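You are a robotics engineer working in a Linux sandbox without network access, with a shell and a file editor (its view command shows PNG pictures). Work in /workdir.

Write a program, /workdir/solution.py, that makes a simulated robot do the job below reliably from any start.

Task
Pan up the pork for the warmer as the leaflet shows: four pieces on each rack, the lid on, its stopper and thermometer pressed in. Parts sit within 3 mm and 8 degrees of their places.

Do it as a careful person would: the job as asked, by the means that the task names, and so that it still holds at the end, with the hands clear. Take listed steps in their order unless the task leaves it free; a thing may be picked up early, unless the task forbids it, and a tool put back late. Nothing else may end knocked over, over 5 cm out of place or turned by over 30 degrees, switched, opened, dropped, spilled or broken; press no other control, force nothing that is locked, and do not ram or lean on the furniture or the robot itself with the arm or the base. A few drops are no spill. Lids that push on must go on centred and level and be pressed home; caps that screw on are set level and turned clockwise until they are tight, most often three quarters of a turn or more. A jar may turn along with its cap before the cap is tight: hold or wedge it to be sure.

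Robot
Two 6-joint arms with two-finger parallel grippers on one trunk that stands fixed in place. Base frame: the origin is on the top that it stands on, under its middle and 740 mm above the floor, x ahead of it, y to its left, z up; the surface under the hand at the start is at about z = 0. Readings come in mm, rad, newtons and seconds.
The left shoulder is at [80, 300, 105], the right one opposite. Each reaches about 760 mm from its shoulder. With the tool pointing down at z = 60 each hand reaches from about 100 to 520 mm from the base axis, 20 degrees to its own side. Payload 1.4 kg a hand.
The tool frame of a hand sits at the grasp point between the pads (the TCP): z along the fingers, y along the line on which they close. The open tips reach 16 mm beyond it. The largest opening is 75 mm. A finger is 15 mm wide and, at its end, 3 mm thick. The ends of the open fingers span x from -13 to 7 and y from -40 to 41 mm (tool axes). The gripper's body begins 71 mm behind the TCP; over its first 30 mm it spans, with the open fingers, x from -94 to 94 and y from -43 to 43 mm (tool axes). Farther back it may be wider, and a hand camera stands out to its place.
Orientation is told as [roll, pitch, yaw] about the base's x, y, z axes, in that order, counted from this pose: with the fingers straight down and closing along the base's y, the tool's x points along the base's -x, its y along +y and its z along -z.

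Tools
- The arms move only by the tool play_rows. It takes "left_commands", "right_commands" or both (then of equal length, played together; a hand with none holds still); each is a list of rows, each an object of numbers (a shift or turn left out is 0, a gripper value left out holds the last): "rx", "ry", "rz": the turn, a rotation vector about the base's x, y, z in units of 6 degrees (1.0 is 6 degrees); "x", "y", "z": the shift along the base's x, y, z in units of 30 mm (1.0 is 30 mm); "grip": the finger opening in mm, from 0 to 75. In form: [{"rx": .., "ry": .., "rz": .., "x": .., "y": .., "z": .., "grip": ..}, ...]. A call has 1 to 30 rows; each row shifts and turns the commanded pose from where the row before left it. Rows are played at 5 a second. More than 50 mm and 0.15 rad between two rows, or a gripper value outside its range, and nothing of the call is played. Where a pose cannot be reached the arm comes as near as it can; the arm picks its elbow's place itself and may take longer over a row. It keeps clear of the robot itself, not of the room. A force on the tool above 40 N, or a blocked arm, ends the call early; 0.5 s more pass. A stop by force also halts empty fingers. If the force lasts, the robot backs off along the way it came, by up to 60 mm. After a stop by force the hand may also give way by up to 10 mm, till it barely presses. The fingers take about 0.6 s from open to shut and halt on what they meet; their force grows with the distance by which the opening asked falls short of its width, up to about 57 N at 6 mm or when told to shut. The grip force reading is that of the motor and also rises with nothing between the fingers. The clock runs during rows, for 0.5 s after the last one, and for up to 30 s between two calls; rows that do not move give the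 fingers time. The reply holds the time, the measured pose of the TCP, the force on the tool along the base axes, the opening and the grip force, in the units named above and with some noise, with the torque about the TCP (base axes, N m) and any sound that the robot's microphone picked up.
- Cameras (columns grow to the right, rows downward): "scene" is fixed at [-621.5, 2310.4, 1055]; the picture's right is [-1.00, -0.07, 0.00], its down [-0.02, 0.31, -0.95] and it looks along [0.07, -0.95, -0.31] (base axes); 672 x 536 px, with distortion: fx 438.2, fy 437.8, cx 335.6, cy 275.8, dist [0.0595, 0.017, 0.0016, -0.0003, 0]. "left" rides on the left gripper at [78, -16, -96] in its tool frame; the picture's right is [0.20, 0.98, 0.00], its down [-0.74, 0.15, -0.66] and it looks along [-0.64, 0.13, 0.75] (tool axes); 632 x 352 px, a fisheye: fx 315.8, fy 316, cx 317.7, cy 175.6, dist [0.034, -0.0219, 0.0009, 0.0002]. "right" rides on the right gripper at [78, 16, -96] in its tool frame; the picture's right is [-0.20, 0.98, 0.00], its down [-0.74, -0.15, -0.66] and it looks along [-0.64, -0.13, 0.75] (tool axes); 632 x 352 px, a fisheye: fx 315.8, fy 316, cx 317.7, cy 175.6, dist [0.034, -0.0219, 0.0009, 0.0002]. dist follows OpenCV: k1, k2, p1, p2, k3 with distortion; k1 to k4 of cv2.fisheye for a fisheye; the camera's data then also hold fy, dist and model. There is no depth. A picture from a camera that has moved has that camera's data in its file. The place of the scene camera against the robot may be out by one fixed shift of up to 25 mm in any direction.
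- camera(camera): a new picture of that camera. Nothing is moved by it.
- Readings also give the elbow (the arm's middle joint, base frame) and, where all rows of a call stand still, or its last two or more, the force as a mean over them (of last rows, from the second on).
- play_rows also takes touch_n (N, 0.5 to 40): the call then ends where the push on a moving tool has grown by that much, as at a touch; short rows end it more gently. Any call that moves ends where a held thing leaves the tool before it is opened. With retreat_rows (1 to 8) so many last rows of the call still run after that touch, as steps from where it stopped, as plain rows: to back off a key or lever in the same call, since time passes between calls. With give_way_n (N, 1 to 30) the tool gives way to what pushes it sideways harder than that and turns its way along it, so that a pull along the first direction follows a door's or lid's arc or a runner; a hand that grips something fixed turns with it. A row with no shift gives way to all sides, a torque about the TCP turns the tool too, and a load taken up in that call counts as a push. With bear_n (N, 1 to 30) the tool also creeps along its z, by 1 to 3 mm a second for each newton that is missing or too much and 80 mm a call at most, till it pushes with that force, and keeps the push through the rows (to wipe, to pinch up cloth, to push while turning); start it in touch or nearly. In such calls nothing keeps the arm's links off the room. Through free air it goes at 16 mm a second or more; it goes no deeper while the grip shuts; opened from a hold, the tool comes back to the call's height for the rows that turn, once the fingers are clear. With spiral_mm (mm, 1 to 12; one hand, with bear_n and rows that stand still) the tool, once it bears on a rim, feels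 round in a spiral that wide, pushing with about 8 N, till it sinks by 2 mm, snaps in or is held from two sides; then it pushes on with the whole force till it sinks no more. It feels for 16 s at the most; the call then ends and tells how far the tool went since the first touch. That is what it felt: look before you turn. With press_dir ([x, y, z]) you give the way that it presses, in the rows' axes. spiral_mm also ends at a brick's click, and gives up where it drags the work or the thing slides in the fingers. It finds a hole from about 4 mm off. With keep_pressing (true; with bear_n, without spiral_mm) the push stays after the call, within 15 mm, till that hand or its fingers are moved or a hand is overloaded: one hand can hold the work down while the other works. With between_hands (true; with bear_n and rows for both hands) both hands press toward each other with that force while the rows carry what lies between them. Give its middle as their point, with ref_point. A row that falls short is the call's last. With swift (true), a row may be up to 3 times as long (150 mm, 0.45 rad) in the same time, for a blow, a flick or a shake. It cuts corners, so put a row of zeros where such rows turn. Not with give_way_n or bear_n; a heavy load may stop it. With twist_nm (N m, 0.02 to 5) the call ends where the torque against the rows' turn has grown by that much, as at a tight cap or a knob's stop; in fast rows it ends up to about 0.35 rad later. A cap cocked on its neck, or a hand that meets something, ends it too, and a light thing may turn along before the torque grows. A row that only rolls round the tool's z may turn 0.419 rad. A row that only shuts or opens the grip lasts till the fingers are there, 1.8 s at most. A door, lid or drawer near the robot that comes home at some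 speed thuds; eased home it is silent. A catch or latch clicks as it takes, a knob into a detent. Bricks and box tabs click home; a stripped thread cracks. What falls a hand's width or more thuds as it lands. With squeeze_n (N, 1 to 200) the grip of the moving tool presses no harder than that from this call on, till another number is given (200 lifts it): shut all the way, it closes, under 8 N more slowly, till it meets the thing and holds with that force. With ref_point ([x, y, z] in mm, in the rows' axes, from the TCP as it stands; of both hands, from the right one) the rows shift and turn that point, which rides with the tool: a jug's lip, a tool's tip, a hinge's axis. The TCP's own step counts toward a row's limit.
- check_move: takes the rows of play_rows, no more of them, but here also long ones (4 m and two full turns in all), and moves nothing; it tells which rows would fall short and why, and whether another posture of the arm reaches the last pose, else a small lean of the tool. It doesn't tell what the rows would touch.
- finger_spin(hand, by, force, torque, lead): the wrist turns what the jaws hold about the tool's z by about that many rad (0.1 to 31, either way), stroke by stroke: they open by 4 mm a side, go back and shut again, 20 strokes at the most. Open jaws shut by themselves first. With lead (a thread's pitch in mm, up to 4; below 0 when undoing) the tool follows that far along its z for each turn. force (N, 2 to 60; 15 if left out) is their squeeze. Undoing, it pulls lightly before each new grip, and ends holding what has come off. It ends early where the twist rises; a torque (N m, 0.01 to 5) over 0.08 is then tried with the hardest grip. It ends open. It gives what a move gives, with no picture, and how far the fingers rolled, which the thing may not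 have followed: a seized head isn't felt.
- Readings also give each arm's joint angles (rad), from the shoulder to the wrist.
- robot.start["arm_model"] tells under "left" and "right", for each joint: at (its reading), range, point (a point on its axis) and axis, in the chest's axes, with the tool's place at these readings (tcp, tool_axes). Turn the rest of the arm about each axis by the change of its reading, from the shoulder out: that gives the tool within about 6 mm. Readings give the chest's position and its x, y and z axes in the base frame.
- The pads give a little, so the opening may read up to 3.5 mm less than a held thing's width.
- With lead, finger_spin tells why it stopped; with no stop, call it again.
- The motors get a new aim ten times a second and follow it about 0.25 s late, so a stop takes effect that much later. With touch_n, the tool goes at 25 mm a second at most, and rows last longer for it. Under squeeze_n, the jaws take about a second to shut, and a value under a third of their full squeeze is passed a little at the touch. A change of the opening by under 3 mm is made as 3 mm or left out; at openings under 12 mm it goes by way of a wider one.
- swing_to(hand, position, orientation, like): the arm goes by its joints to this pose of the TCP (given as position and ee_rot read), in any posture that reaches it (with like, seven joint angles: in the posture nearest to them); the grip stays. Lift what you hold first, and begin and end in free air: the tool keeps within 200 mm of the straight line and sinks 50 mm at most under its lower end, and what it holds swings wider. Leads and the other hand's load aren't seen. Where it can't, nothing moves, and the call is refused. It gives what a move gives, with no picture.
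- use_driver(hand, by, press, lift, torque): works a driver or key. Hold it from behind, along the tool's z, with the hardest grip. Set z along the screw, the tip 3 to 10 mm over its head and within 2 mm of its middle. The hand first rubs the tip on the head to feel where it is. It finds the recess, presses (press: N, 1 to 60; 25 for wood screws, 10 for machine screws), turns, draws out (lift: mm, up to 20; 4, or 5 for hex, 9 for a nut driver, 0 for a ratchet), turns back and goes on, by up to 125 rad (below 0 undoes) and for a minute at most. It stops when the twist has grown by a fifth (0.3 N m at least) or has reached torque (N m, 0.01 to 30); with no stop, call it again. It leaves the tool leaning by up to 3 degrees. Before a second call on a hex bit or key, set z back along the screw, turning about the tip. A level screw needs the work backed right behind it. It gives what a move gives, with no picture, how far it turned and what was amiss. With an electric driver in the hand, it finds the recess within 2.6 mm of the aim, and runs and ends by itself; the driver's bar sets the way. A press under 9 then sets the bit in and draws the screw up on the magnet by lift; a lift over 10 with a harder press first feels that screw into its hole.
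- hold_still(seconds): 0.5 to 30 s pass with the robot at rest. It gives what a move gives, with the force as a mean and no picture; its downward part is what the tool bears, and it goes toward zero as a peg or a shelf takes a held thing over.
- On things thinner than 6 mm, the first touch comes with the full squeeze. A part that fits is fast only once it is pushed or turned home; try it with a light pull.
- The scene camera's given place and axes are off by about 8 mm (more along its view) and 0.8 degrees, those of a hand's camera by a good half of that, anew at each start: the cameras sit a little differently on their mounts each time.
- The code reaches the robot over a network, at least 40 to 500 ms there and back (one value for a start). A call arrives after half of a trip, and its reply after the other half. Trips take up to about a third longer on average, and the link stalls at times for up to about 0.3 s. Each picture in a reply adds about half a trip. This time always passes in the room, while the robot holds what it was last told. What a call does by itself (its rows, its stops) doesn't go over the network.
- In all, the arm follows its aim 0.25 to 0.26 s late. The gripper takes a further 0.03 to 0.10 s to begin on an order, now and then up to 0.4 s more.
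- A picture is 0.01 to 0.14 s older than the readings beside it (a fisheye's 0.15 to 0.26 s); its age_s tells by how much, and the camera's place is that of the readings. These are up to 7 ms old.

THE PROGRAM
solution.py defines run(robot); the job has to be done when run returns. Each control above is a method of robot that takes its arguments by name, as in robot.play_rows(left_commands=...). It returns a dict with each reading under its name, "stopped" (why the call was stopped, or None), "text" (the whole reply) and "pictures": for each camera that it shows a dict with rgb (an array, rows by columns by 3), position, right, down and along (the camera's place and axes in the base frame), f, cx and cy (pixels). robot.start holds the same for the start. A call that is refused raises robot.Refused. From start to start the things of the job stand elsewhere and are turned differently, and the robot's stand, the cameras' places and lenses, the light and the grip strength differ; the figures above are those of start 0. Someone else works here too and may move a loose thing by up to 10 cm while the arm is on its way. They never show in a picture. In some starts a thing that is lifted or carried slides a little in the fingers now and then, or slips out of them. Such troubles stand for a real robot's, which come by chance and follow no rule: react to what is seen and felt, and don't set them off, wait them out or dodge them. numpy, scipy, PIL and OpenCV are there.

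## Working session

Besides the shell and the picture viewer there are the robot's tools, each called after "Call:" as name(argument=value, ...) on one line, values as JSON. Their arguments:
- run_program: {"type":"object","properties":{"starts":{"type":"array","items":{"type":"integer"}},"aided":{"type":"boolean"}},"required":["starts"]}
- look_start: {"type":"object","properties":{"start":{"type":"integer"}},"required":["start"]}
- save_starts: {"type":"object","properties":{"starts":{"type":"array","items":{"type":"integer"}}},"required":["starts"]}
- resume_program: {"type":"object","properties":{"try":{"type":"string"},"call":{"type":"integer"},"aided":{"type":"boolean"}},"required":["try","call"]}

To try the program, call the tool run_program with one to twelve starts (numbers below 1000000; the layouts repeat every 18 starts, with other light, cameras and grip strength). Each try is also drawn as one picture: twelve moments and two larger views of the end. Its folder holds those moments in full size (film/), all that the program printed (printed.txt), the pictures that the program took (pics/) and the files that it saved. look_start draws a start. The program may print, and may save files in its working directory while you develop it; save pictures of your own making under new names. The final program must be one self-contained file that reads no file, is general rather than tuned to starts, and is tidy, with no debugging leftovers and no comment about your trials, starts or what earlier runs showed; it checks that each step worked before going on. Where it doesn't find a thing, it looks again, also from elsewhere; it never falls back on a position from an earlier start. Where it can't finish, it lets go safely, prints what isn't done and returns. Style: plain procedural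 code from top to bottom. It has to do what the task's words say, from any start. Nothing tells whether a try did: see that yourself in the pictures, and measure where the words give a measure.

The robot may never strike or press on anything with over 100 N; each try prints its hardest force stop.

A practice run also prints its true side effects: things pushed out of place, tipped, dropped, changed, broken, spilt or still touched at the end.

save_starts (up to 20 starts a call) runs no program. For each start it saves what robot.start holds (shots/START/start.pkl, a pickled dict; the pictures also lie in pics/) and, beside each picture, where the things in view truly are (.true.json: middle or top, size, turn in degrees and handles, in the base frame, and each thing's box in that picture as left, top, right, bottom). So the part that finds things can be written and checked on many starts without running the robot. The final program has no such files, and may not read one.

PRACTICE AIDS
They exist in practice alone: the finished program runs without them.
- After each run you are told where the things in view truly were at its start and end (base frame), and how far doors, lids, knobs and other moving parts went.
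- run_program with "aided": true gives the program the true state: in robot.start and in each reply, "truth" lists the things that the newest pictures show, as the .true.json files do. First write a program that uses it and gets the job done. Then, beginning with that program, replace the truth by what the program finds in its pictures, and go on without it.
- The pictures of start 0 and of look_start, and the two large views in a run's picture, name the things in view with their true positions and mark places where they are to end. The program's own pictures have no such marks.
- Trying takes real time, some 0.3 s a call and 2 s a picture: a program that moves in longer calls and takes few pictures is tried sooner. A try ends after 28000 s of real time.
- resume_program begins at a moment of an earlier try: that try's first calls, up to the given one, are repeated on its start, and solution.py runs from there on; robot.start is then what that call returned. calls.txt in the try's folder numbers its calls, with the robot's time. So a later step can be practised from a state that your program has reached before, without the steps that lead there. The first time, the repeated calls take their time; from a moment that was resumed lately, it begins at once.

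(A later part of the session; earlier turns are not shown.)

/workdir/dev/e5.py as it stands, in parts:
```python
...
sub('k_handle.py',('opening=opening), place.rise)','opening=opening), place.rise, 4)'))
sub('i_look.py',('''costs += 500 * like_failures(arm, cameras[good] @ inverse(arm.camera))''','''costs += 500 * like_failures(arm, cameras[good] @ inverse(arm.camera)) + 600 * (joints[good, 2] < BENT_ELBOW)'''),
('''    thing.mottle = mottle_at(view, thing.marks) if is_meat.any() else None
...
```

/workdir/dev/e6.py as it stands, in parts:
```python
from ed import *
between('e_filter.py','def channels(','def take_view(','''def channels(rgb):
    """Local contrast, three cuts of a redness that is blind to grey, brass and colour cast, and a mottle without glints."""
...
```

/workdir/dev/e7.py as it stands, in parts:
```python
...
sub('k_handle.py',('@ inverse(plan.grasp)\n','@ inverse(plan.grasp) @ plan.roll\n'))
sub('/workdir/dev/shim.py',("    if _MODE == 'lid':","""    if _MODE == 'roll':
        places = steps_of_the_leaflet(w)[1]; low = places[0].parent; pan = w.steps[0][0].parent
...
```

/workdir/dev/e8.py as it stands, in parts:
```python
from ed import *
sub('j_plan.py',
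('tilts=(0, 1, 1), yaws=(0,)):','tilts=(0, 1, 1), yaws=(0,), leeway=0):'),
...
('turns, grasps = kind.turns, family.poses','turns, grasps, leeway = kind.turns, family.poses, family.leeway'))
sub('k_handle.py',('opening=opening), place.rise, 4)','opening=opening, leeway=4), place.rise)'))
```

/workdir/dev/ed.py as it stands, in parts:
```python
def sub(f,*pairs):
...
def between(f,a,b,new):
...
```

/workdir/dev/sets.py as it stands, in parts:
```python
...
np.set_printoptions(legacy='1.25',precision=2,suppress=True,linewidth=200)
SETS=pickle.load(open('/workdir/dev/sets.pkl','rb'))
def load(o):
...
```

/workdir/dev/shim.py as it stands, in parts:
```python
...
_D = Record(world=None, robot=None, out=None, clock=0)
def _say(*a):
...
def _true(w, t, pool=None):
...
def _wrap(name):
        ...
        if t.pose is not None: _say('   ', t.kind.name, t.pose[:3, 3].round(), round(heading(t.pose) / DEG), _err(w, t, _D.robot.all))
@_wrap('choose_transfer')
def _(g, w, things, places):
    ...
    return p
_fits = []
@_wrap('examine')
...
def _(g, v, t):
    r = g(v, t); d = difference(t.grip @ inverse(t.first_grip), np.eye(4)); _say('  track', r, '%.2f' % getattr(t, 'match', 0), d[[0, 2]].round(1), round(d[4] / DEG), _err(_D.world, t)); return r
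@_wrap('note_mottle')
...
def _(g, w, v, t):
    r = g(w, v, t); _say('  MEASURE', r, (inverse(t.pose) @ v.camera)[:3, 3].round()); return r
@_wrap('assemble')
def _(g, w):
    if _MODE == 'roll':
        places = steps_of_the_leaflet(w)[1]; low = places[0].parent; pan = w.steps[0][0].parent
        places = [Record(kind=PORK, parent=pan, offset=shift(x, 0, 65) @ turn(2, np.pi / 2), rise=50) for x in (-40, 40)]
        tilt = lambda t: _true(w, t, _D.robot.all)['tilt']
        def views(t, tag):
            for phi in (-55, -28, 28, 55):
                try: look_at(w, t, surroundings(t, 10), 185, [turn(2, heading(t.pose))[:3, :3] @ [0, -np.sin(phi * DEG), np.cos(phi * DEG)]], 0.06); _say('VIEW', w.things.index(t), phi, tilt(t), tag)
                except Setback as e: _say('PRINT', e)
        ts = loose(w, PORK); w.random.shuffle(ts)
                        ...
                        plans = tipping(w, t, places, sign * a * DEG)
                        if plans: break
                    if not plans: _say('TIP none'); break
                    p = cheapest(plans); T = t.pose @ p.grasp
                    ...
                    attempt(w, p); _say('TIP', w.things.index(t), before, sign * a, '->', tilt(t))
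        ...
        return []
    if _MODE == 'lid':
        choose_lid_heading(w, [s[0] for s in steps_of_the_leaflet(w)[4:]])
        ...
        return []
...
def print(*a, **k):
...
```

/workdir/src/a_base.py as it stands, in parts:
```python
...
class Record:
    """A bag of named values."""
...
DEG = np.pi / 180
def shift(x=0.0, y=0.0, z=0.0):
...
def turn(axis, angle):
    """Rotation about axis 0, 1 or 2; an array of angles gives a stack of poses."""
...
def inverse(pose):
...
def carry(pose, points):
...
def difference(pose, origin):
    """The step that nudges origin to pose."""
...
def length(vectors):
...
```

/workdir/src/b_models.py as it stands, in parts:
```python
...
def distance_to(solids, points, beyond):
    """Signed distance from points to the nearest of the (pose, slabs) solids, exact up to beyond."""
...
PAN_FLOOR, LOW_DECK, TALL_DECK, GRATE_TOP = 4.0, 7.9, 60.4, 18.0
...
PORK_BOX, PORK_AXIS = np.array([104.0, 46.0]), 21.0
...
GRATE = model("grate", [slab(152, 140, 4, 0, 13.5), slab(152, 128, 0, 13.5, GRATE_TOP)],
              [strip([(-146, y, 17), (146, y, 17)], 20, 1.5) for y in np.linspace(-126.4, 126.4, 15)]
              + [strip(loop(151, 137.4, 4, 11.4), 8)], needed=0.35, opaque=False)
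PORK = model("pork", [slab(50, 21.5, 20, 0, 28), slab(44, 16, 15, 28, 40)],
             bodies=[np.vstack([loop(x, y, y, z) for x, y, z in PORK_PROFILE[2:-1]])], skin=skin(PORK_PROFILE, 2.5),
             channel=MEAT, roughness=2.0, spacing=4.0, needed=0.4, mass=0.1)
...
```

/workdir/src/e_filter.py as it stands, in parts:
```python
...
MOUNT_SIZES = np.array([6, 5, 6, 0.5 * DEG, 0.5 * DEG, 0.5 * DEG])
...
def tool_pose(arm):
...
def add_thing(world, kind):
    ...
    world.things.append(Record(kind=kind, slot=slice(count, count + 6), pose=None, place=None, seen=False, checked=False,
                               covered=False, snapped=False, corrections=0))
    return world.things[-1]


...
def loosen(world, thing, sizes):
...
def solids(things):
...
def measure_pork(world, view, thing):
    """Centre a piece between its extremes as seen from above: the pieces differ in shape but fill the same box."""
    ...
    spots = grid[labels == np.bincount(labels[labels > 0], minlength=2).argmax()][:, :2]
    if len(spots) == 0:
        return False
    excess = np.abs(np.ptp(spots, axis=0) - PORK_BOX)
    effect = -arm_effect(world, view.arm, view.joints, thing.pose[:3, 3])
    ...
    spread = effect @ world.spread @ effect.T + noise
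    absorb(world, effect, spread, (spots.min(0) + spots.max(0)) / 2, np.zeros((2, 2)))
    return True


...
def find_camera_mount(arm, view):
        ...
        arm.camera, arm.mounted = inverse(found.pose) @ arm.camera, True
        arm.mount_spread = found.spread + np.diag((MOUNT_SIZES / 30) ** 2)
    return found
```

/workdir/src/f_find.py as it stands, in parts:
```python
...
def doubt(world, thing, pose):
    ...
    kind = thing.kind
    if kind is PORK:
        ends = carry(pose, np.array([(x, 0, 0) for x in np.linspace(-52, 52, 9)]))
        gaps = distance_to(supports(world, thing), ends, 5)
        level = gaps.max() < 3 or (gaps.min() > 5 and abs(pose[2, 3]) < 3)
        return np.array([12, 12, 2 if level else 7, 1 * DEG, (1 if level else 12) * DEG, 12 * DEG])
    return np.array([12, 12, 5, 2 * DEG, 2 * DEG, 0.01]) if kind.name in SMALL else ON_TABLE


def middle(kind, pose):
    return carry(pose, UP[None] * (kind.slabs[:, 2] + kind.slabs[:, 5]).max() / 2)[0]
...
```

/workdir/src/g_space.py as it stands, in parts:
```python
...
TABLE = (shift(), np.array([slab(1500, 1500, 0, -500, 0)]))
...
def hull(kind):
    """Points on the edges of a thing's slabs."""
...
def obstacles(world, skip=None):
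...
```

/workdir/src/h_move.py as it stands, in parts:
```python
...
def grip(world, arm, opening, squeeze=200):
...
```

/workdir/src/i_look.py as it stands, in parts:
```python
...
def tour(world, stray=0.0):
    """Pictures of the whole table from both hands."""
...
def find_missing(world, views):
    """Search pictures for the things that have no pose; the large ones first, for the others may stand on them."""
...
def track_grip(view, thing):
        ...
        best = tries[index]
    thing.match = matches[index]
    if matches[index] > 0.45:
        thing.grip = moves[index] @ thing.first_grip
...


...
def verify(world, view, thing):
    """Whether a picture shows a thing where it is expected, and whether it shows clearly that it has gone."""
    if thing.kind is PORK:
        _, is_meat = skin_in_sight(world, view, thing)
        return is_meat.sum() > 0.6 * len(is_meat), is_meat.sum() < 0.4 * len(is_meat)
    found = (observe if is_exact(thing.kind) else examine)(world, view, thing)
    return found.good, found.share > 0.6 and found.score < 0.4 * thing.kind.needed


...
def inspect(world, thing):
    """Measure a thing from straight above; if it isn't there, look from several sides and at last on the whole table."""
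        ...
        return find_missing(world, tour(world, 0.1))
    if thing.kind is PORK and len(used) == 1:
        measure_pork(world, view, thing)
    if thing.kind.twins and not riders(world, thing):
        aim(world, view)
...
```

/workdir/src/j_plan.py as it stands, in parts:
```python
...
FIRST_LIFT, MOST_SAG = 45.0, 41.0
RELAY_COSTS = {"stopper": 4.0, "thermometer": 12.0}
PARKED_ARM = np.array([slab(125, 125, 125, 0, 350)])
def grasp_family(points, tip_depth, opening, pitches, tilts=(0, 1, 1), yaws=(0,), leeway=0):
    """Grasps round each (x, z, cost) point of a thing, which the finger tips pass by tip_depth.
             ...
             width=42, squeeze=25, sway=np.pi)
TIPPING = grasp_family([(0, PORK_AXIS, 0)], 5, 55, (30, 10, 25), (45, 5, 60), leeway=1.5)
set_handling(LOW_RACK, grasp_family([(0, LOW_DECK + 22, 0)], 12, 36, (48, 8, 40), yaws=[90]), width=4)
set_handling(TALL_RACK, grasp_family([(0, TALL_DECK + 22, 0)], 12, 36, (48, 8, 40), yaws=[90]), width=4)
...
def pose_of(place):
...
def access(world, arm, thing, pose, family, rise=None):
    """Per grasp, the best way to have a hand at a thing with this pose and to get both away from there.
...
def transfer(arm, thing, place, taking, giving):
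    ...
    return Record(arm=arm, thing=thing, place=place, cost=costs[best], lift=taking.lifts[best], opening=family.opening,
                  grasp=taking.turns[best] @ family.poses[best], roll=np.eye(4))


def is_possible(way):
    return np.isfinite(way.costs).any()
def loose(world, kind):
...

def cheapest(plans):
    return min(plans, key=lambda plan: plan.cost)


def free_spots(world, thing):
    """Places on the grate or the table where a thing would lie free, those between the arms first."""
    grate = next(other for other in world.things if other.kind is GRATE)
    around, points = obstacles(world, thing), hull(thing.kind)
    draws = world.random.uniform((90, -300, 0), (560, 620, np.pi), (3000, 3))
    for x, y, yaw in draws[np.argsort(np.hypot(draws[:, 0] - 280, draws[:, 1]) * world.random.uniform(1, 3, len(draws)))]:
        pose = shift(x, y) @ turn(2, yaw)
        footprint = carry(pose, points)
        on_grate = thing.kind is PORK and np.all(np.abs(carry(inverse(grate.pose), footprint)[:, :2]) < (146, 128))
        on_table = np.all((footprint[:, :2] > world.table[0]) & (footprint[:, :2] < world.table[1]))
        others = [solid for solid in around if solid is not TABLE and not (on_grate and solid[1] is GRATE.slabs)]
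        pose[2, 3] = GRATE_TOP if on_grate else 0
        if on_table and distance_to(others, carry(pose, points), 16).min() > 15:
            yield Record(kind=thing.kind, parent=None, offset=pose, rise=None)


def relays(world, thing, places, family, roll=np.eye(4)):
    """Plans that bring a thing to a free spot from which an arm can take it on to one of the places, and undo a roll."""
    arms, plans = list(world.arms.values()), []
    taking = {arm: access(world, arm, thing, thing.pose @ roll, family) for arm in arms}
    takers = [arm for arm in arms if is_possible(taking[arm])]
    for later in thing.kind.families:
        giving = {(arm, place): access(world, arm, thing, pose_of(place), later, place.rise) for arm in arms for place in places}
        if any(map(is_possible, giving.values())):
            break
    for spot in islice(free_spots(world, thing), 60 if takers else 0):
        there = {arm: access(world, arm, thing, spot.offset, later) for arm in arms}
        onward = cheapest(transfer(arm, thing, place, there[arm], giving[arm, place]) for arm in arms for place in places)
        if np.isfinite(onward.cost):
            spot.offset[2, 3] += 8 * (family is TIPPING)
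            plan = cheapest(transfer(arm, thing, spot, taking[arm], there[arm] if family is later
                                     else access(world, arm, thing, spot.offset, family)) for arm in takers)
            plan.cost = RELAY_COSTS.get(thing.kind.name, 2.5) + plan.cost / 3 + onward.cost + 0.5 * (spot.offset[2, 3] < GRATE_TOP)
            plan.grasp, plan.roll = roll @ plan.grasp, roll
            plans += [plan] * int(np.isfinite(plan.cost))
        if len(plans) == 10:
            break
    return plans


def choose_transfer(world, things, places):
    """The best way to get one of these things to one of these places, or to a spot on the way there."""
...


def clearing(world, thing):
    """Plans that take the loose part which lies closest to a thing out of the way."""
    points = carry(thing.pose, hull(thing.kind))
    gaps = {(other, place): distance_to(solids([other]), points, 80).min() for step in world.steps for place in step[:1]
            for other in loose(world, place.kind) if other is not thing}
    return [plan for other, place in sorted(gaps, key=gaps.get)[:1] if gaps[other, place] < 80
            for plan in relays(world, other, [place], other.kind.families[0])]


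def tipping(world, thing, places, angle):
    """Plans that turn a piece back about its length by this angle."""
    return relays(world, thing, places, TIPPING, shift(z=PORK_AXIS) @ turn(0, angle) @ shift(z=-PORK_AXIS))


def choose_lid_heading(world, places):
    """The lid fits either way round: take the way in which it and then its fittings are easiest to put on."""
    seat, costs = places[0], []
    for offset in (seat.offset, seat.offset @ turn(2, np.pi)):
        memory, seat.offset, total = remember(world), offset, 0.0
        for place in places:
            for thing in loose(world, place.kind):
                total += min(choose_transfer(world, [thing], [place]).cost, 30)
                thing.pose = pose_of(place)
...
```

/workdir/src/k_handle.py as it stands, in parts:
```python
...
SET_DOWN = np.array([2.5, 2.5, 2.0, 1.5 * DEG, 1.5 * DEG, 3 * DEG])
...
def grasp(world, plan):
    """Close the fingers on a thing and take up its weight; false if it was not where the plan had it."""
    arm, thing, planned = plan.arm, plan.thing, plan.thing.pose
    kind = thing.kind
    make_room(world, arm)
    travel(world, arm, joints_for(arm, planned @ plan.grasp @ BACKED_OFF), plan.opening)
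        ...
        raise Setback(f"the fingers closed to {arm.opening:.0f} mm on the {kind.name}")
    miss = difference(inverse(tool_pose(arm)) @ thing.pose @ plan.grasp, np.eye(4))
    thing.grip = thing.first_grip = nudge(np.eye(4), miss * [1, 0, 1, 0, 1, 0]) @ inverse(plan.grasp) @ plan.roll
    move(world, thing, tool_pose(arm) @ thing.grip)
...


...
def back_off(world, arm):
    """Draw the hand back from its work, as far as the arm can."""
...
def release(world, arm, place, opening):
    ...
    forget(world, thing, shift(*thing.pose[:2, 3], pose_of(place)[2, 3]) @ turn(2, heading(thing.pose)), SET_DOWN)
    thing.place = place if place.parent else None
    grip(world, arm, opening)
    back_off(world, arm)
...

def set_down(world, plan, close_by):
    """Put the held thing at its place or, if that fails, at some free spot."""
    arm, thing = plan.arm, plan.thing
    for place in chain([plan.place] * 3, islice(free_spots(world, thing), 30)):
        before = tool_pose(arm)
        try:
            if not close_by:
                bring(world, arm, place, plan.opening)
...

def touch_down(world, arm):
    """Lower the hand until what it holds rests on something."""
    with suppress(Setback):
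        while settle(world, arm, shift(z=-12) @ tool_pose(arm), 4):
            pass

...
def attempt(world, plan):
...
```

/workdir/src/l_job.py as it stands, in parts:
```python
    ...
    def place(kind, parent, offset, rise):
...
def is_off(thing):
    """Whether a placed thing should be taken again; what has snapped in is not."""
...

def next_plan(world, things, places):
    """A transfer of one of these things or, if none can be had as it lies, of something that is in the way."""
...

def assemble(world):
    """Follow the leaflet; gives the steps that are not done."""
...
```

```bash
cd /workdir; cat > src/f_roll.py <<'E'
# ------------------------------------------------------------------ how a piece of pork is rolled

# A piece looks much the same in all of its rests, so each piece has odds for its roll about its length.
ROLLS = np.array([0, 41, -41, 88, -88, 124, -124, 180]) * DEG
STEADINESS = np.array([8, 0.3, 0.3, 1, 1, 1, 1, 1])
AFTER_A_TUMBLE = np.array([0, 0.08, 0.08, 0.16, 0.16, 0.23, 0.23, 0.06])
WORTH_A_TEST = np.array([np.inf, 0.3, 0.3, 0.15, 0.15, 0.02, 0.02, 0.04])
WIDTH_BY_ROLL = np.array([0, 10, 20, 27, 48, 56, 68, 76]) * DEG, (41.0, 42.3, 43.7, 44.0, 43.0, 41.4, 40.4, 38.1)


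def rolled(angle):
    return shift(z=PORK_AXIS) @ turn(0, angle) @ shift(z=-PORK_AXIS)


def likelihood(miss, sigma):
    return np.exp(-0.5 * (miss / sigma) ** 2)


def roll_odds(thing):
    odds = thing.odds * thing.outline_odds
    return odds / odds.sum()


def suspected_roll(thing):
    """The way, 1 or -1, in which a piece may well lie rolled; 0 if it is taken to be upright."""
    doubts = roll_odds(thing) / WORTH_A_TEST
    return np.sign(ROLLS[doubts.argmax()]) if doubts.max() > 1 else 0


def tumble(thing, chance):
    thing.odds = (1 - chance) * thing.odds / thing.odds.sum() + chance * AFTER_A_TUMBLE


def note_rest(world, thing):
    """A piece that is found at a new spot may have tumbled, above all if it has come off the grate."""
    if length(thing.pose[:3, 3] - thing.lay) > 20:
        grate = solids(other for other in world.things if other.kind is GRATE)
        tumble(thing, 0.25 if distance_to(grate, thing.pose[None, :3, 3], 25)[0] > 25 else 0.02)
    thing.lay = thing.pose[:3, 3]


def note_outline(thing, spots):
    """Seen from above, the ends of a rolled piece bend toward its flat side."""
    x, y = (spots - spots.mean(0)).T
    bend = (y - x * (x @ y) / (x @ x)) @ x ** 2 / (x @ x)
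    thing.outline_odds = likelihood(bend - 0.95 * np.sin(ROLLS), 0.6) + 0.01


def note_pinch(arm, thing):
    """A piece is a little wider or narrower between the fingers as it is rolled against them."""
    _, y, z = (inverse(thing.pose) @ tool_pose(arm))[:3, 1]
    widths = np.interp(np.arcsin(np.abs(np.sin(ROLLS - np.arctan2(z, y)))), *WIDTH_BY_ROLL)
    thing.odds = thing.odds * (likelihood(arm.opening - widths, 0.7) + 0.004)


def odds_after_tipping(odds, angle):
    """A piece that is let go rolls into a rest close by, a steady one above all."""
    chances = STEADINESS * likelihood((ROLLS[:, None] - angle - ROLLS + np.pi) % (2 * np.pi) - np.pi, 25 * DEG)
    return odds @ (chances / chances.sum(1, keepdims=True))


E
cat > /tmp/e.py <<'E'
import sys; sys.path.insert(0,'/workdir/dev')
from ed import *
sub('e_filter.py',
("""                               covered=False, snapped=False, corrections=0))""",
"""                               covered=False, snapped=False, corrections=0,
                               odds=np.float64(ROLLS == 0), outline_odds=1.0, lay=np.full(3, np.inf)))"""),
("""    if len(spots) == 0:
        return False
""","""    if len(spots) < 100:
        return
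    note_outline(thing, spots)
"""),
("""np.zeros((2, 2)))
    return True
""","""np.zeros((2, 2)))
"""),
("""(MOUNT_SIZES / 30) ** 2)
    return found
""","""(MOUNT_SIZES / 30) ** 2)
"""))
sub('i_look.py',
("""    if thing.kind is PORK and len(used) == 1:
        measure_pork(world, view, thing)
""","""    if thing.kind is PORK:
        note_rest(world, thing)
        if len(used) == 1:
            measure_pork(world, view, thing)
"""),
("    thing.match = matches[index]\n",""))
sub('j_plan.py',
("""TIPPING = grasp_family([(0, PORK_AXIS, 0)], 5, 55, (30, 10, 25), (45, 5, 60), leeway=1.5)
""","""TIPPING, TIPPING_ANGLE = grasp_family([(0, PORK_AXIS, 0)], 7, 55, (30, 10, 25), (43, 86, 60), leeway=1.5), 65 * DEG
"""),
("roll=np.eye(4))\n\n\ndef is_possible","roll=0.0)\n\n\ndef is_possible"),
("""def cheapest(plans):
    return min(plans, key=lambda plan: plan.cost)
""","""def cheapest(plans):
    return min(plans, key=lambda plan: plan.cost, default=NO_PLAN)
"""),
("""RELAY_COSTS = {""","""NO_PLAN = Record(cost=np.inf)
RELAY_COSTS = {"""))
between('j_plan.py','def free_spots','def choose_transfer','''def free_spots(world, thing):
    """Places on the grate or the table where a thing would lie free, those between the arms first; pork may need room to roll."""
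    grate = next(other for other in world.things if other.kind is GRATE)
    around, points = obstacles(world, thing), hull(thing.kind)
    draws = world.random.uniform((90, -300, 0), (560, 620, np.pi), (3000, 3))
    draws = draws[np.argsort(np.hypot(draws[:, 0] - 280, draws[:, 1]) * world.random.uniform(1, 3, len(draws)))]
    for room, (x, y, yaw) in product((45, 30, 15) if suspected_roll(thing) else (15,), draws):
        pose = shift(x, y) @ turn(2, yaw)
        footprint = carry(pose, points)
        on_grate = thing.kind is PORK and np.all(np.abs(carry(inverse(grate.pose), footprint)[:, :2]) + room < (161, 143))
        on_table = np.all((footprint[:, :2] > world.table[0]) & (footprint[:, :2] < world.table[1]))
        others = [solid for solid in around if solid is not TABLE and not (on_grate and solid[1] is GRATE.slabs)]
        pose[2, 3] = GRATE_TOP if on_grate else 0
        if on_table and distance_to(others, carry(pose, points), room).min() > room:
            yield Record(kind=thing.kind, parent=None, offset=pose, rise=None)


def relays(world, thing, places, family, roll=0.0):
    """Plans that bring a thing to a free spot from which an arm can take it on to one of the places, and undo a roll."""
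    arms, plans = list(world.arms.values()), []
    taking = {arm: access(world, arm, thing, thing.pose @ rolled(roll), family) for arm in arms}
    takers = [arm for arm in arms if is_possible(taking[arm])]
    if not takers:
        return []
    for later in thing.kind.families:
        giving = {(arm, place): access(world, arm, thing, pose_of(place), later, place.rise) for arm in arms for place in places}
        if any(map(is_possible, giving.values())):
            break
    for spot in islice(free_spots(world, thing), 60):
        there = {arm: access(world, arm, thing, spot.offset, later) for arm in arms}
        onward = cheapest(transfer(arm, thing, place, there[arm], giving[arm, place]) for arm in arms for place in places)
        if np.isfinite(onward.cost):
            spot.offset[2, 3] += 8 if roll else 0
            plan = cheapest(transfer(arm, thing, spot, taking[arm], there[arm] if family is later
                                     else access(world, arm, thing, spot.offset, family)) for arm in takers)
            plan.cost = RELAY_COSTS.get(thing.kind.name, 2.5) + plan.cost / 3 + onward.cost + 0.5 * (spot.offset[2, 3] < GRATE_TOP)
            plan.grasp, plan.roll = rolled(roll) @ plan.grasp, roll
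            plans += [plan] * int(np.isfinite(plan.cost))
        if len(plans) == 10:
            break
    return plans


''')
between('j_plan.py','def clearing','def choose_lid_heading','''def clearing(world, thing):
    """Plans that take the loose part which lies closest to a thing out of the way."""
    points = carry(thing.pose, hull(thing.kind))
    gaps = {(other, place): distance_to(solids([other]), points, 80).min() for step in world.steps for place in step[:1]
            for other in loose(world, place.kind) if other is not thing}
    return [plan for other, place in sorted(gaps, key=gaps.get)[:1] if gaps[other, place] < 80
            for plan in relays(world, other, [place], other.kind.families[0])]


def ways_forward(world, things, places):
    """Plans toward getting one of these things to one of these places: for upright ones first, then for rolled ones."""
    upright = [thing for thing in things if not suspected_roll(thing)]
    for choice in filter(None, ([thing for thing in upright if thing.checked], [thing for thing in upright if not thing.checked])):
        yield choose_transfer(world, choice, places)
    doubtful = [thing for thing in things if suspected_roll(thing)]
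    for thing in doubtful:
        yield cheapest(relays(world, thing, places, TIPPING, suspected_roll(thing) * TIPPING_ANGLE))
    for family, thing in product(PORK.families, doubtful):
        yield cheapest(relays(world, thing, places, family))


''')
sub('k_handle.py',
('''    """Close the fingers on a thing and take up its weight; false if it was not where the plan had it."""
    arm, thing, planned = plan.arm, plan.thing, plan.thing.pose
    kind = thing.kind
''','''    """Close the fingers on a thing and take up its weight; false if it did not lie as the plan had it."""
    arm, thing, planned = plan.arm, plan.thing, plan.thing.pose
    kind, suspicion = thing.kind, suspected_roll(thing)
'''),
('''    miss = difference(inverse(tool_pose(arm))''','''    if kind is PORK:
        note_pinch(arm, thing)
    if suspected_roll(thing) != suspicion:
        grip(world, arm, plan.opening)
        back_off(world, arm)
        loosen(world, thing, SET_DOWN)
        thing.checked = False
        return False
    miss = difference(inverse(tool_pose(arm))'''),
("inverse(plan.grasp) @ plan.roll","inverse(plan.grasp) @ rolled(plan.roll)"),
("""    thing.place = place if place.parent else None
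""","""    thing.place, thing.lay = place if place.parent else None, thing.pose[:3, 3]
"""),
("""        set_down(world, plan, close_by)
        if not thing.seen:
            inspect(world, thing)
""","""        set_down(world, plan, close_by)
        odds = roll_odds(thing)
        if plan.roll or not thing.seen:
            inspect(world, thing)
        if plan.roll:
            thing.odds = odds_after_tipping(odds, plan.roll)
"""),
("""            touch_down(world, arm)
        arm.held = None
""","""            touch_down(world, arm)
        elif thing.kind is PORK:
            tumble(thing, 0.4)
        arm.held = None
"""))
between('l_job.py','def next_plan','def assemble','''def advance(world, things, places):
    """Take one step toward getting one of these things to one of these places; false if there is none."""
    plan = next((plan for plan in ways_forward(world, things, places) if np.isfinite(plan.cost)), NO_PLAN)
    unchecked = [thing for thing in things if not thing.checked]
    if plan is NO_PLAN and unchecked:
        inspect(world, unchecked[0])
        return True
    if plan is NO_PLAN:
        plan = cheapest(plan for thing in things for plan in clearing(world, thing))
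    if plan is NO_PLAN:
        return False
    if plan.thing.checked:
        attempt(world, plan)
    else:
        inspect(world, plan.thing)
    return True


def fill(world, places):
    """Put a thing at each place, inspect them all and correct those that are off."""
    kind, parent = places[0].kind, places[0].parent
    for _ in range(12 + 16 * len(places)):
        placed = [thing for thing in world.things if thing.place in places]
        empty = [place for place in places if place not in [thing.place for thing in placed]]
        off, unchecked = [thing for thing in placed if is_off(thing)], [thing for thing in placed if not thing.checked]
        try:
            if parent.pose is None or (empty and not loose(world, kind)):
                find_missing(world, tour(world, 0.1))
            elif off or empty:
                if not advance(world, *((off[:1], [off[0].place]) if off else (loose(world, kind), empty))):
                    return False
            elif unchecked:
                inspect(world, unchecked[0])
            else:
                return True
        except Setback as setback:
            print("setback:", setback)
    return False


''')
between('/workdir/dev/shim.py',"@_wrap('choose_transfer')","_fits = []","""@_wrap('attempt')
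def _(g, w, p):
    T = p.thing.pose @ p.grasp; u = _true(w, p.thing, _D.robot.all)
    _say('PLAN', p.arm.hand, p.thing.kind.name, w.things.index(p.thing), p.thing.pose[:3, 3].round(), '->', pose_of(p.place)[:3, 3].round(), ('TIP%+d' % (p.roll / DEG) if p.roll else '' if p.place.parent else 'RELAY'), 'cost %.1f lean %.0f tilt %.0f' % (p.cost, np.arccos(-T[2, 2]) / DEG, np.arcsin(T[2, 1]) / DEG), 'true', u and u['tilt'], 'cpu %.0f' % _tm.process_time())
    return g(w, p)
@_wrap('clearing')
def _(g, w, t):
    r = g(w, t); _say('CLEARING', t.kind.name, len(r)); return r
@_wrap('note_pinch')
def _(g, arm, t):
    b = roll_odds(t); g(arm, t); _say('  PINCH', arm.opening, (100 * b).round().astype(int), (100 * roll_odds(t)).round().astype(int))
""")
sub('/workdir/dev/shim.py',
("'%.2f' % getattr(t, 'match', 0), ",""),
("_say('  MEASURE', r, (inverse(t.pose) @ v.camera)[:3, 3].round())","_say('  MEASURE', (inverse(t.pose) @ v.camera)[:3, 3].round(), (100 * roll_odds(t)).round().astype(int))"))
between('/workdir/dev/shim.py',"    if _MODE == 'roll':","    if _MODE == 'lid':","")
E
python3 /tmp/e.py; CAP=1600 dev/mk.sh; cat dev/k1.py | head -40; cat dev/lib.py | head -20
```

```text
# planning only, on true layouts
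from t1 import *
import json,traceback
def layout(s):
    d=pickle.load(open(f'shots/{s}/start.pkl','rb'));w=new_world(Record(start=d));T=json.load(open(f'shots/{s}/pics/000_scene.true.json'))['things']
    if os.path.exists(f'runs/006_start{s}'):
        T2=truth(f'runs/006_start{s}')
        if len(T2)>=len(T): T=T2
    for k in WANTED:
        t=add_thing(w,k)
        if k is HOLDER:
            if os.path.exists(f'/tmp/holder{s}.npy'): t.pose=np.load(f'/tmp/holder{s}.npy')
            continue
        u=[u for u in T if u['name']==NAME[k.name]]
        if not u: print('no',k.name);continue
        u=u[0];T.remove(u);h=(k.slabs[:,2]+k.slabs[:,5]).max()/2
        t.pose=shift(*u['centre'][:2],u['centre'][2]-h if k.name in SMALL else 0)@turn(2,u['yaw']*DEG)
    for a in w.arms.values(): a.joints=PARKED.copy()
    note_table(w)
    return w
def lean(T): return round(np.arccos(-T[2,2])/DEG)
def go(w,a,q,op):
    p=route(w,a,q,op);a.joints=q;return len(p)-2
def simulate(s):
    w=layout(s);t0=time.time();out=[]
    w.steps=steps_of_the_leaflet(w)
    for t in w.things: t.checked=True
    for places in w.steps:
        if places[0].kind is LID: choose_lid_heading(w,[s[0] for s in w.steps[4:]])
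        k=places[0].kind
        for _ in range(14):
            todo=[p for p in places if not any(t.place is p for t in w.things)]
            if not todo: break
            things=[t for t in w.things if t.kind is k and t.place is None and t.pose is not None]
            if not things: break
            try:
                p=next_plan(w,things,todo)
                if p is None: raise Setback('no plan')
                a=p.arm;t=p.thing;o=other_arm(w,a);go(w,o,PARKED,75);T=t.pose@p.grasp
                v1=go(w,a,joints_for(a,T@BACKED_OFF),p.opening);a.held=t;t.grip=inverse(p.grasp);a.joints=joints_for(a,p.lift@T);a.opening=t.kind.width
import glob as _g
for _f in sorted(_g.glob('/workdir/src/[a-y]_*.py')): exec(compile(open(_f).read(),_f,'exec'))
from logs import *
def show(rgb,sets,camera,sc=2,gamma=.6):
    im=cv2.resize((255*(rgb[...,::-1]/255)**gamma).astype(np.uint8),None,fx=sc,fy=sc,interpolation=cv2.INTER_CUBIC)
    for P,good in sets:
        for u,g in zip(project(carry(inverse(camera),P[:,:3])),np.broadcast_to(good,len(P))):
            cv2.circle(im,tuple(np.round(((u+.5)*sc-.5)*8).astype(int).tolist()),8,(0,255,0) if g>.4 else (255,0,255),-1,cv2.LINE_AA,3)
    return im
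def grey(rgb): return cv2.GaussianBlur(np.log(rgb.astype(np.float32).mean(2)+12),(0,0),.7)
def bundle(items,build,G,sig,iters=(2.,1.5,1.,.8,.7),prior=None,verbose=True):
    """items: records with view,pose,spread,key; refine shape parameters G with a free pose per item"""
    keys=[k for k in G if sig.get(k,sig.get('*'))];G=dict(G);G0=dict(G);S=np.array([sig.get(k,sig.get('*')) for k in keys])
    for it in items: it.pose0=it.pose.copy()
    for width in iters:
        H=np.diag(1/S**2.);g=-np.array([G[k]-G0[k] for k in keys])/S**2.;back=[];sc=[];cache={}
        for it in items:
            if it.key not in cache:
                E0=build(G,it.key);D=[]
                for k in keys:
```

Call:
run_program(starts=[36,37,40,41,42,43,44,45,46,48,49,52], aided=true)

```text
start 36: the program ran to its end; ended at 1331 s after 809 calls; force stops 0; side effects: none; picture: runs/016_start36/film.png
truly, at the start (base frame, mm): small roaster pan middle [322.0, 311.0, 30.0], turned 178.0 degrees; low pan rack middle [93.0, 589.0, 21.0], turned 66.0 degrees; tall pan rack middle [427.0, 593.0, 47.0], turned -95.0 degrees; pork piece middle [273.0, 111.0, 20.0], turned 32.0 degrees; pork piece middle [232.0, -60.0, 38.0], turned 20.0 degrees; pork piece middle [328.0, -310.0, 20.0], turned 170.0 degrees; pork piece middle [406.0, -16.0, 38.0], turned 124.0 degrees; pork piece middle [630.0, -56.0, 20.0], turned 136.0 degrees; pork piece middle [469.0, -287.0, 29.0], turned -88.0 degrees; pork piece middle [219.0, -235.0, 38.0], turned -117.0 degrees; pork piece middle [535.0, -161.0, 20.0], turned -12.0 degrees; domed pan lid middle [635.0, 196.0, 57.0], turned 81.0 degrees; vent stopper middle [394.0, -203.0, 33.0], turned 7.0 degrees; pan thermometer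 middle [537.0, -70.0, 23.0], turned -90.0 degrees; cooling grate middle [342.0, -100.0, 9.0], turned -90.0 degrees; leaflet middle [648.0, 627.0, 133.0], turned -87.0 degrees
truly, at the end (base frame, mm): small roaster pan middle [322.0, 311.0, 30.0], turned 178.0 degrees; domed pan lid middle [323.0, 311.0, 112.0], turned -2.0 degrees; vent stopper middle [249.0, 313.0, 140.0], turned 81.0 degrees; pan thermometer middle [396.0, 308.0, 131.0], turned -42.0 degrees

start 37: the program ran to its end; ended at 1027 s after 625 calls; force stops 0; side effects: none; picture: runs/016_start37/film.png
truly, at the start (base frame, mm): small roaster pan middle [317.0, 250.0, 30.0], turned -90.0 degrees; low pan rack middle [176.0, 571.0, 21.0], turned 155.0 degrees; tall pan rack middle [437.0, 587.0, 47.0], turned -88.0 degrees; pork piece middle [274.0, -62.0, 38.0], turned -4.0 degrees; pork piece middle [401.0, -198.0, 38.0], turned -146.0 degrees; pork piece middle [231.0, -313.0, 22.0], turned -23.0 degrees; pork piece middle [385.0, 43.0, 38.0], turned -17.0 degrees; pork piece middle [634.0, 5.0, 20.0], turned -145.0 degrees; pork piece middle [397.0, -99.0, 38.0], turned 9.0 degrees; pork piece middle [359.0, -311.0, 20.0], turned -96.0 degrees; domed pan lid middle [596.0, 309.0, 57.0], turned -179.0 degrees; vent stopper middle [507.0, -172.0, 15.0], turned -7.0 degrees; pan thermometer middle [572.0, 112.0, 19.0], turned 47.0 degrees; cooling grate middle [342.0, -100.0, 9.0], turned -90.0 degrees; leaflet middle [631.0, 645.0, 133.0], turned -91.0 degrees
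truly, at the end (base frame, mm): small roaster pan middle [317.0, 250.0, 30.0], turned -90.0 degrees; domed pan lid middle [317.0, 248.0, 112.0], turned 90.0 degrees; vent stopper middle [317.0, 174.0, 140.0], turned -27.0 degrees; pan thermometer middle [317.0, 321.0, 131.0], turned -3.0 degrees

start 40: the program ran to its end; ended at 1257 s after 675 calls; force stops 0; side effects: none; picture: runs/016_start40/film.png
truly, at the start (base frame, mm): small roaster pan middle [318.0, 266.0, 30.0], turned -92.0 degrees; low pan rack middle [205.0, 690.0, 21.0], turned -110.0 degrees; tall pan rack middle [432.0, 593.0, 47.0], turned -82.0 degrees; pork piece middle [256.0, 10.0, 38.0], turned 9.0 degrees; pork piece middle [264.0, -65.0, 38.0], turned 2.0 degrees; pork piece middle [253.0, -211.0, 38.0], turned -179.0 degrees; pork piece middle [391.0, 25.0, 38.0], turned 3.0 degrees; pork piece middle [399.0, -51.0, 38.0], turned 10.0 degrees; pork piece middle [419.0, -156.0, 38.0], turned 151.0 degrees; pork piece middle [385.0, -306.0, 20.0], turned -8.0 degrees; domed pan lid middle [534.0, 250.0, 57.0], turned -93.0 degrees; vent stopper middle [612.0, 28.0, 15.0], turned -97.0 degrees; pan thermometer middle [660.0, -154.0, 19.0], turned -102.0 degrees; cooling grate middle [335.0, -96.0, 9.0], turned -84.0 degrees; leaflet middle [661.0, 640.0, 133.0], turned -90.0 degrees
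truly, at the end (base frame, mm): small roaster pan middle [318.0, 266.0, 30.0], turned -92.0 degrees; domed pan lid middle [320.0, 265.0, 112.0], turned -91.0 degrees; vent stopper middle [322.0, 339.0, 140.0], turned -88.0 degrees; pan thermometer middle [319.0, 192.0, 131.0], turned -34.0 degrees

start 41: the program ran to its end; ended at 1159 s after 654 calls; force stops 0; side effects: none; picture: runs/016_start41/film.png
truly, at the start (base frame, mm): small roaster pan middle [317.0, 250.0, 30.0], turned -90.0 degrees; low pan rack middle [105.0, 583.0, 21.0], turned -137.0 degrees; tall pan rack middle [425.0, 565.0, 47.0], turned -88.0 degrees; pork piece middle [181.0, 221.0, 20.0], turned -94.0 degrees; pork piece middle [179.0, -59.0, 30.0], turned 9.0 degrees; pork piece middle [185.0, -155.0, 29.0], turned -132.0 degrees; pork piece middle [250.0, -289.0, 20.0], turned 176.0 degrees; pork piece middle [394.0, 19.0, 38.0], turned -113.0 degrees; pork piece middle [448.0, -157.0, 38.0], turned 103.0 degrees; pork piece middle [275.0, 37.0, 38.0], turned 175.0 degrees; pork piece middle [538.0, -198.0, 20.0], turned -87.0 degrees; domed pan lid middle [542.0, 253.0, 57.0], turned -90.0 degrees; vent stopper middle [379.0, -218.0, 33.0], turned 10.0 degrees; pan thermometer middle [544.0, 45.0, 19.0], turned -158.0 degrees; cooling grate middle [342.0, -100.0, 9.0], turned -90.0 degrees; leaflet middle [660.0, 642.0, 133.0], turned -88.0 degrees
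truly, at the end (base frame, mm): small roaster pan middle [317.0, 250.0, 30.0], turned -90.0 degrees; domed pan lid middle [318.0, 250.0, 112.0], turned -89.0 degrees; vent stopper middle [318.0, 324.0, 140.0], turned 61.0 degrees; pan thermometer middle [319.0, 177.0, 131.0], turned -148.0 degrees

start 42: the program ran to its end; ended at 1534 s after 880 calls; force stops 0; side effects: none; picture: runs/016_start42/film.png
truly, at the start (base frame, mm): small roaster pan middle [285.0, 257.0, 30.0], turned -78.0 degrees; low pan rack middle [230.0, 601.0, 21.0], turned 87.0 degrees; tall pan rack middle [427.0, 618.0, 47.0], turned -85.0 degrees; pork piece middle [167.0, 22.0, 27.0], turned 28.0 degrees; pork piece middle [286.0, -150.0, 38.0], turned -106.0 degrees; pork piece middle [574.0, -187.0, 20.0], turned -111.0 degrees; pork piece middle [219.0, -304.0, 22.0], turned -19.0 degrees; pork piece middle [410.0, 14.0, 38.0], turned -3.0 degrees; pork piece middle [410.0, -62.0, 38.0], turned 4.0 degrees; pork piece middle [445.0, -293.0, 20.0], turned 11.0 degrees; pork piece middle [427.0, -190.0, 38.0], turned 133.0 degrees; domed pan lid middle [567.0, 234.0, 57.0], turned -88.0 degrees; vent stopper middle [605.0, -57.0, 15.0], turned 28.0 degrees; pan thermometer middle [613.0, 30.0, 19.0], turned -106.0 degrees; cooling grate middle [342.0, -100.0, 9.0], turned -90.0 degrees; leaflet middle [648.0, 646.0, 133.0], turned -92.0 degrees
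truly, at the end (base frame, mm): small roaster pan middle [285.0, 257.0, 30.0], turned -78.0 degrees; domed pan lid middle [287.0, 255.0, 112.0], turned -77.0 degrees; vent stopper middle [271.0, 327.0, 140.0], turned -118.0 degrees; pan thermometer middle [304.0, 184.0, 131.0], turned -133.0 degrees

start 43: the program ran to its end; ended at 1411 s after 846 calls; force stops 0; side effects: none; picture: runs/016_start43/film.png
truly, at the start (base frame, mm): small roaster pan middle [328.0, 248.0, 30.0], turned -90.0 degrees; low pan rack middle [150.0, 534.0, 21.0], turned -24.0 degrees; tall pan rack middle [462.0, 580.0, 47.0], turned 85.0 degrees; pork piece middle [174.0, 61.0, 20.0], turned -106.0 degrees; pork piece middle [233.0, -293.0, 20.0], turned 174.0 degrees; pork piece middle [573.0, -158.0, 20.0], turned -176.0 degrees; pork piece middle [274.0, -214.0, 38.0], turned -2.0 degrees; pork piece middle [525.0, 64.0, 22.0], turned 1.0 degrees; pork piece middle [410.0, -62.0, 38.0], turned 4.0 degrees; pork piece middle [237.0, -109.0, 38.0], turned -138.0 degrees; pork piece middle [459.0, -186.0, 38.0], turned 51.0 degrees; domed pan lid middle [613.0, 174.0, 57.0], turned 1.0 degrees; vent stopper middle [588.0, -56.0, 15.0], turned -167.0 degrees; pan thermometer middle [327.0, -293.0, 19.0], turned -173.0 degrees; cooling grate middle [342.0, -100.0, 9.0], turned -90.0 degrees; leaflet middle [661.0, 640.0, 133.0], turned -90.0 degrees
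truly, at the end (base frame, mm): small roaster pan middle [328.0, 248.0, 30.0], turned -90.0 degrees; domed pan lid middle [330.0, 247.0, 112.0], turned 90.0 degrees; vent stopper middle [330.0, 174.0, 140.0], turned -80.0 degrees

start 44: the program ran to its end; ended at 1601 s after 868 calls; force stops 0; side effects: none; picture: runs/016_start44/film.png
truly, at the start (base frame, mm): small roaster pan middle [294.0, 256.0, 30.0], turned -90.0 degrees; low pan rack middle [164.0, 559.0, 21.0], turned 23.0 degrees; tall pan rack middle [429.0, 578.0, 47.0], turned -92.0 degrees; pork piece middle [169.0, -97.0, 20.0], turned -67.0 degrees; pork piece middle [274.0, -138.0, 38.0], turned 2.0 degrees; pork piece middle [262.0, -281.0, 20.0], turned 178.0 degrees; pork piece middle [610.0, 9.0, 20.0], turned 72.0 degrees; pork piece middle [444.0, -63.0, 38.0], turned 58.0 degrees; pork piece middle [436.0, -309.0, 20.0], turned 93.0 degrees; pork piece middle [420.0, -164.0, 38.0], turned -177.0 degrees; domed pan lid middle [587.0, 206.0, 57.0], turned -9.0 degrees; vent stopper middle [597.0, -90.0, 15.0], turned 36.0 degrees; pan thermometer middle [573.0, -183.0, 19.0], turned -170.0 degrees; cooling grate middle [342.0, -100.0, 9.0], turned -90.0 degrees; leaflet middle [642.0, 607.0, 133.0], turned -95.0 degrees
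truly, at the end (base frame, mm): small roaster pan middle [294.0, 256.0, 30.0], turned -90.0 degrees; domed pan lid middle [294.0, 257.0, 112.0], turned -90.0 degrees; vent stopper middle [293.0, 330.0, 140.0], turned -156.0 degrees; pan thermometer middle [166.0, 6.0, 12.0], turned 28.0 degrees; cooling grate middle [342.0, -100.0, 9.0], turned -90.0 degrees
dev cap

start 45: the program ran to its end; ended at 115 s after 46 calls; force stops 0; side effects: none; picture: runs/016_start45/film.png
truly, at the start (base frame, mm): small roaster pan middle [199.0, 43.0, 30.0], turned 88.0 degrees; low pan rack middle [189.0, 378.0, 21.0], turned -91.0 degrees; tall pan rack middle [466.0, 420.0, 47.0], turned -84.0 degrees; pork piece middle [256.0, -197.0, 38.0], turned -10.0 degrees; pork piece middle [227.0, -321.0, 38.0], turned -10.0 degrees; pork piece middle [555.0, -407.0, 20.0], turned 35.0 degrees; pork piece middle [191.0, -505.0, 22.0], turned 171.0 degrees; pork piece middle [368.0, -72.0, 20.0], turned 66.0 degrees; pork piece middle [370.0, -302.0, 38.0], turned -9.0 degrees; pork piece middle [353.0, -376.0, 38.0], turned -13.0 degrees; pork piece middle [335.0, -450.0, 38.0], turned -10.0 degrees; domed pan lid middle [614.0, 27.0, 57.0], turned -178.0 degrees; vent stopper middle [418.0, 113.0, 15.0], turned 156.0 degrees; pan thermometer middle [555.0, -314.0, 19.0], turned 123.0 degrees; cooling grate middle [295.0, -324.0, 9.0], turned -103.0 degrees; leaflet middle [668.0, 446.0, 133.0], turned -90.0 degrees
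truly, at the end (base frame, mm): small roaster pan middle [199.0, 43.0, 30.0], turned 88.0 degrees; low pan rack middle [189.0, 378.0, 21.0], turned -91.0 degrees; tall pan rack middle [466.0, 420.0, 47.0], turned -84.0 degrees; pork piece middle [256.0, -197.0, 38.0], turned -10.0 degrees; pork piece middle [555.0, -407.0, 20.0], turned 35.0 degrees; pork piece middle [191.0, -505.0, 22.0], turned 171.0 degrees; pork piece middle [368.0, -72.0, 20.0], turned 66.0 degrees; pork piece middle [353.0, -376.0, 38.0], turned -13.0 degrees; pork piece middle [335.0, -450.0, 38.0], turned -10.0 degrees; domed pan lid middle [614.0, 27.0, 57.0], turned -178.0 degrees; vent stopper middle [418.0, 113.0, 15.0], turned 156.0 degrees; cooling grate middle [295.0, -324.0, 9.0], turned -103.0 degrees
not done: low rack on the pan
not done: pork on the low rack
not done: tall rack on the pan
not done: pork on the tall rack
not done: lid on the pan
not done: stopper on the lid
not done: thermometer on the lid

start 46: the program ran to its end; ended at 996 s after 458 calls; force stops 0; side effects: none; picture: runs/016_start46/film.png
truly, at the start (base frame, mm): small roaster pan middle [243.0, 173.0, 30.0], turned 93.0 degrees; low pan rack middle [118.0, 561.0, 21.0], turned -135.0 degrees; tall pan rack middle [437.0, 485.0, 47.0], turned -90.0 degrees; pork piece middle [531.0, -279.0, 20.0], turned 155.0 degrees; pork piece middle [303.0, -409.0, 20.0], turned -45.0 degrees; pork piece middle [164.0, -228.0, 24.0], turned 56.0 degrees; pork piece middle [410.0, -86.0, 38.0], turned -3.0 degrees; pork piece middle [410.0, -162.0, 38.0], turned 4.0 degrees; pork piece middle [387.0, -274.0, 38.0], turned -91.0 degrees; pork piece middle [429.0, -393.0, 20.0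], turned 43.0 degrees; domed pan lid middle [560.0, 108.0, 57.0], turned 15.0 degrees; vent stopper middle [630.0, -116.0, 15.0], turned -165.0 degrees; pan thermometer middle [616.0, -177.0, 19.0], turned 132.0 degrees; cooling grate middle [342.0, -200.0, 9.0], turned -90.0 degrees; leaflet middle [636.0, 493.0, 133.0], turned -93.0 degrees
truly, at the end (base frame, mm): small roaster pan middle [243.0, 173.0, 30.0], turned 93.0 degrees; low pan rack middle [242.0, 173.0, 25.0], turned 93.0 degrees; tall pan rack middle [242.0, 173.0, 51.0], turned -88.0 degrees; pork piece middle [268.0, 0.0, 22.0], turned -179.0 degrees; pork piece middle [244.0, 69.0, 85.0], turned -178.0 degrees; pork piece middle [246.0, 133.0, 85.0], turned 3.0 degrees; pork piece middle [241.0, 214.0, 85.0], turned 2.0 degrees; pork piece middle [245.0, 69.0, 33.0], turned 2.0 degrees; pork piece middle [244.0, 133.0, 33.0], turned 2.0 degrees; pork piece middle [238.0, 213.0, 33.0], turned -178.0 degrees; pork piece middle [236.0, 277.0, 33.0], turned -178.0 degrees; domed pan lid middle [560.0, 108.0, 57.0], turned 15.0 degrees; vent stopper middle [630.0, -116.0, 15.0], turned -165.0 degrees; pan thermometer middle [616.0, -177.0, 19.0], turned 132.0 degrees
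not done: pork on the tall rack
not done: lid on the pan
not done: stopper on the lid
not done: thermometer on the lid

start 48: the program ran to its end; ended at 1600 s after 963 calls; force stops 0; side effects: pork stopper is still touched; picture: runs/016_start48/film.png
truly, at the start (base frame, mm): small roaster pan middle [270.0, 257.0, 30.0], turned 80.0 degrees; low pan rack middle [140.0, 576.0, 21.0], turned 26.0 degrees; tall pan rack middle [437.0, 585.0, 47.0], turned -90.0 degrees; pork piece middle [196.0, 32.0, 33.0], turned 2.0 degrees; pork piece middle [176.0, -62.0, 27.0], turned -56.0 degrees; pork piece middle [154.0, -178.0, 22.0], turned -103.0 degrees; pork piece middle [521.0, -269.0, 22.0], turned 66.0 degrees; pork piece middle [410.0, 14.0, 38.0], turned -3.0 degrees; pork piece middle [410.0, -62.0, 38.0], turned 4.0 degrees; pork piece middle [360.0, -166.0, 38.0], turned 175.0 degrees; pork piece middle [345.0, -310.0, 20.0], turned 82.0 degrees; domed pan lid middle [567.0, 236.0, 57.0], turned -98.0 degrees; vent stopper middle [576.0, 15.0, 15.0], turned -24.0 degrees; pan thermometer middle [614.0, -78.0, 19.0], turned 57.0 degrees; cooling grate middle [342.0, -100.0, 9.0], turned -90.0 degrees; leaflet middle [645.0, 640.0, 133.0], turned -95.0 degrees
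truly, at the end (base frame, mm): small roaster pan middle [270.0, 257.0, 30.0], turned 80.0 degrees; domed pan lid middle [272.0, 257.0, 112.0], turned -100.0 degrees; vent stopper middle [167.0, 24.0, 15.0], turned 98.0 degrees; pan thermometer middle [148.0, -56.0, 12.0], turned 158.0 degrees; cooling grate middle [342.0, -100.0, 9.0], turned -90.0 degrees
dev cap

start 49: the program ran to its end; ended at 1208 s after 717 calls; force stops 0; side effects: none; picture: runs/016_start49/film.png
truly, at the start (base frame, mm): small roaster pan middle [272.0, 167.0, 30.0], turned -89.0 degrees; low pan rack middle [94.0, 482.0, 21.0], turned 161.0 degrees; tall pan rack middle [386.0, 520.0, 47.0], turned -87.0 degrees; pork piece middle [208.0, -63.0, 38.0], turned 6.0 degrees; pork piece middle [236.0, -184.0, 38.0], turned 21.0 degrees; pork piece middle [370.0, -162.0, 38.0], turned 0.0 degrees; pork piece middle [375.0, -72.0, 38.0], turned -178.0 degrees; pork piece middle [487.0, -251.0, 20.0], turned 167.0 degrees; pork piece middle [383.0, -397.0, 20.0], turned 176.0 degrees; pork piece middle [326.0, -296.0, 38.0], turned -108.0 degrees; domed pan lid middle [497.0, 126.0, 57.0], turned -90.0 degrees; vent stopper middle [395.0, -304.0, 33.0], turned -90.0 degrees; pan thermometer middle [654.0, -22.0, 19.0], turned 39.0 degrees; cooling grate middle [292.0, -200.0, 9.0], turned -90.0 degrees; leaflet middle [596.0, 536.0, 133.0], turned -90.0 degrees
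truly, at the end (base frame, mm): small roaster pan middle [272.0, 167.0, 30.0], turned -89.0 degrees; domed pan lid middle [272.0, 166.0, 112.0], turned -88.0 degrees; vent stopper middle [270.0, 240.0, 140.0], turned 71.0 degrees; pan thermometer middle [274.0, 93.0, 131.0], turned 21.0 degrees

start 52: the program ran to its end; ended at 1471 s after 917 calls; force stops 0; side effects: none; picture: runs/016_start52/film.png
truly, at the start (base frame, mm): small roaster pan middle [287.0, 252.0, 30.0], turned -89.0 degrees; low pan rack middle [186.0, 634.0, 21.0], turned 88.0 degrees; tall pan rack middle [430.0, 612.0, 47.0], turned -86.0 degrees; pork piece middle [120.0, -76.0, 20.0], turned -68.0 degrees; pork piece middle [216.0, -90.0, 38.0], turned -121.0 degrees; pork piece middle [487.0, -204.0, 20.0], turned 135.0 degrees; pork piece middle [219.0, -190.0, 38.0], turned 12.0 degrees; pork piece middle [352.0, 15.0, 38.0], turned 2.0 degrees; pork piece middle [359.0, -61.0, 38.0], turned 9.0 degrees; pork piece middle [395.0, -235.0, 38.0], turned -96.0 degrees; pork piece middle [260.0, -304.0, 22.0], turned 14.0 degrees; domed pan lid middle [594.0, 246.0, 57.0], turned 155.0 degrees; vent stopper middle [634.0, -79.0, 15.0], turned 127.0 degrees; pan thermometer middle [618.0, 14.0, 19.0], turned 59.0 degrees; cooling grate middle [295.0, -105.0, 9.0], turned -85.0 degrees; leaflet middle [640.0, 629.0, 133.0], turned -88.0 degrees
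truly, at the end (base frame, mm): small roaster pan middle [287.0, 252.0, 30.0], turned -89.0 degrees; domed pan lid middle [286.0, 252.0, 112.0], turned 90.0 degrees; vent stopper middle [287.0, 178.0, 140.0], turned 127.0 degrees; pan thermometer middle [286.0, 325.0, 131.0], turned 49.0 degrees
```

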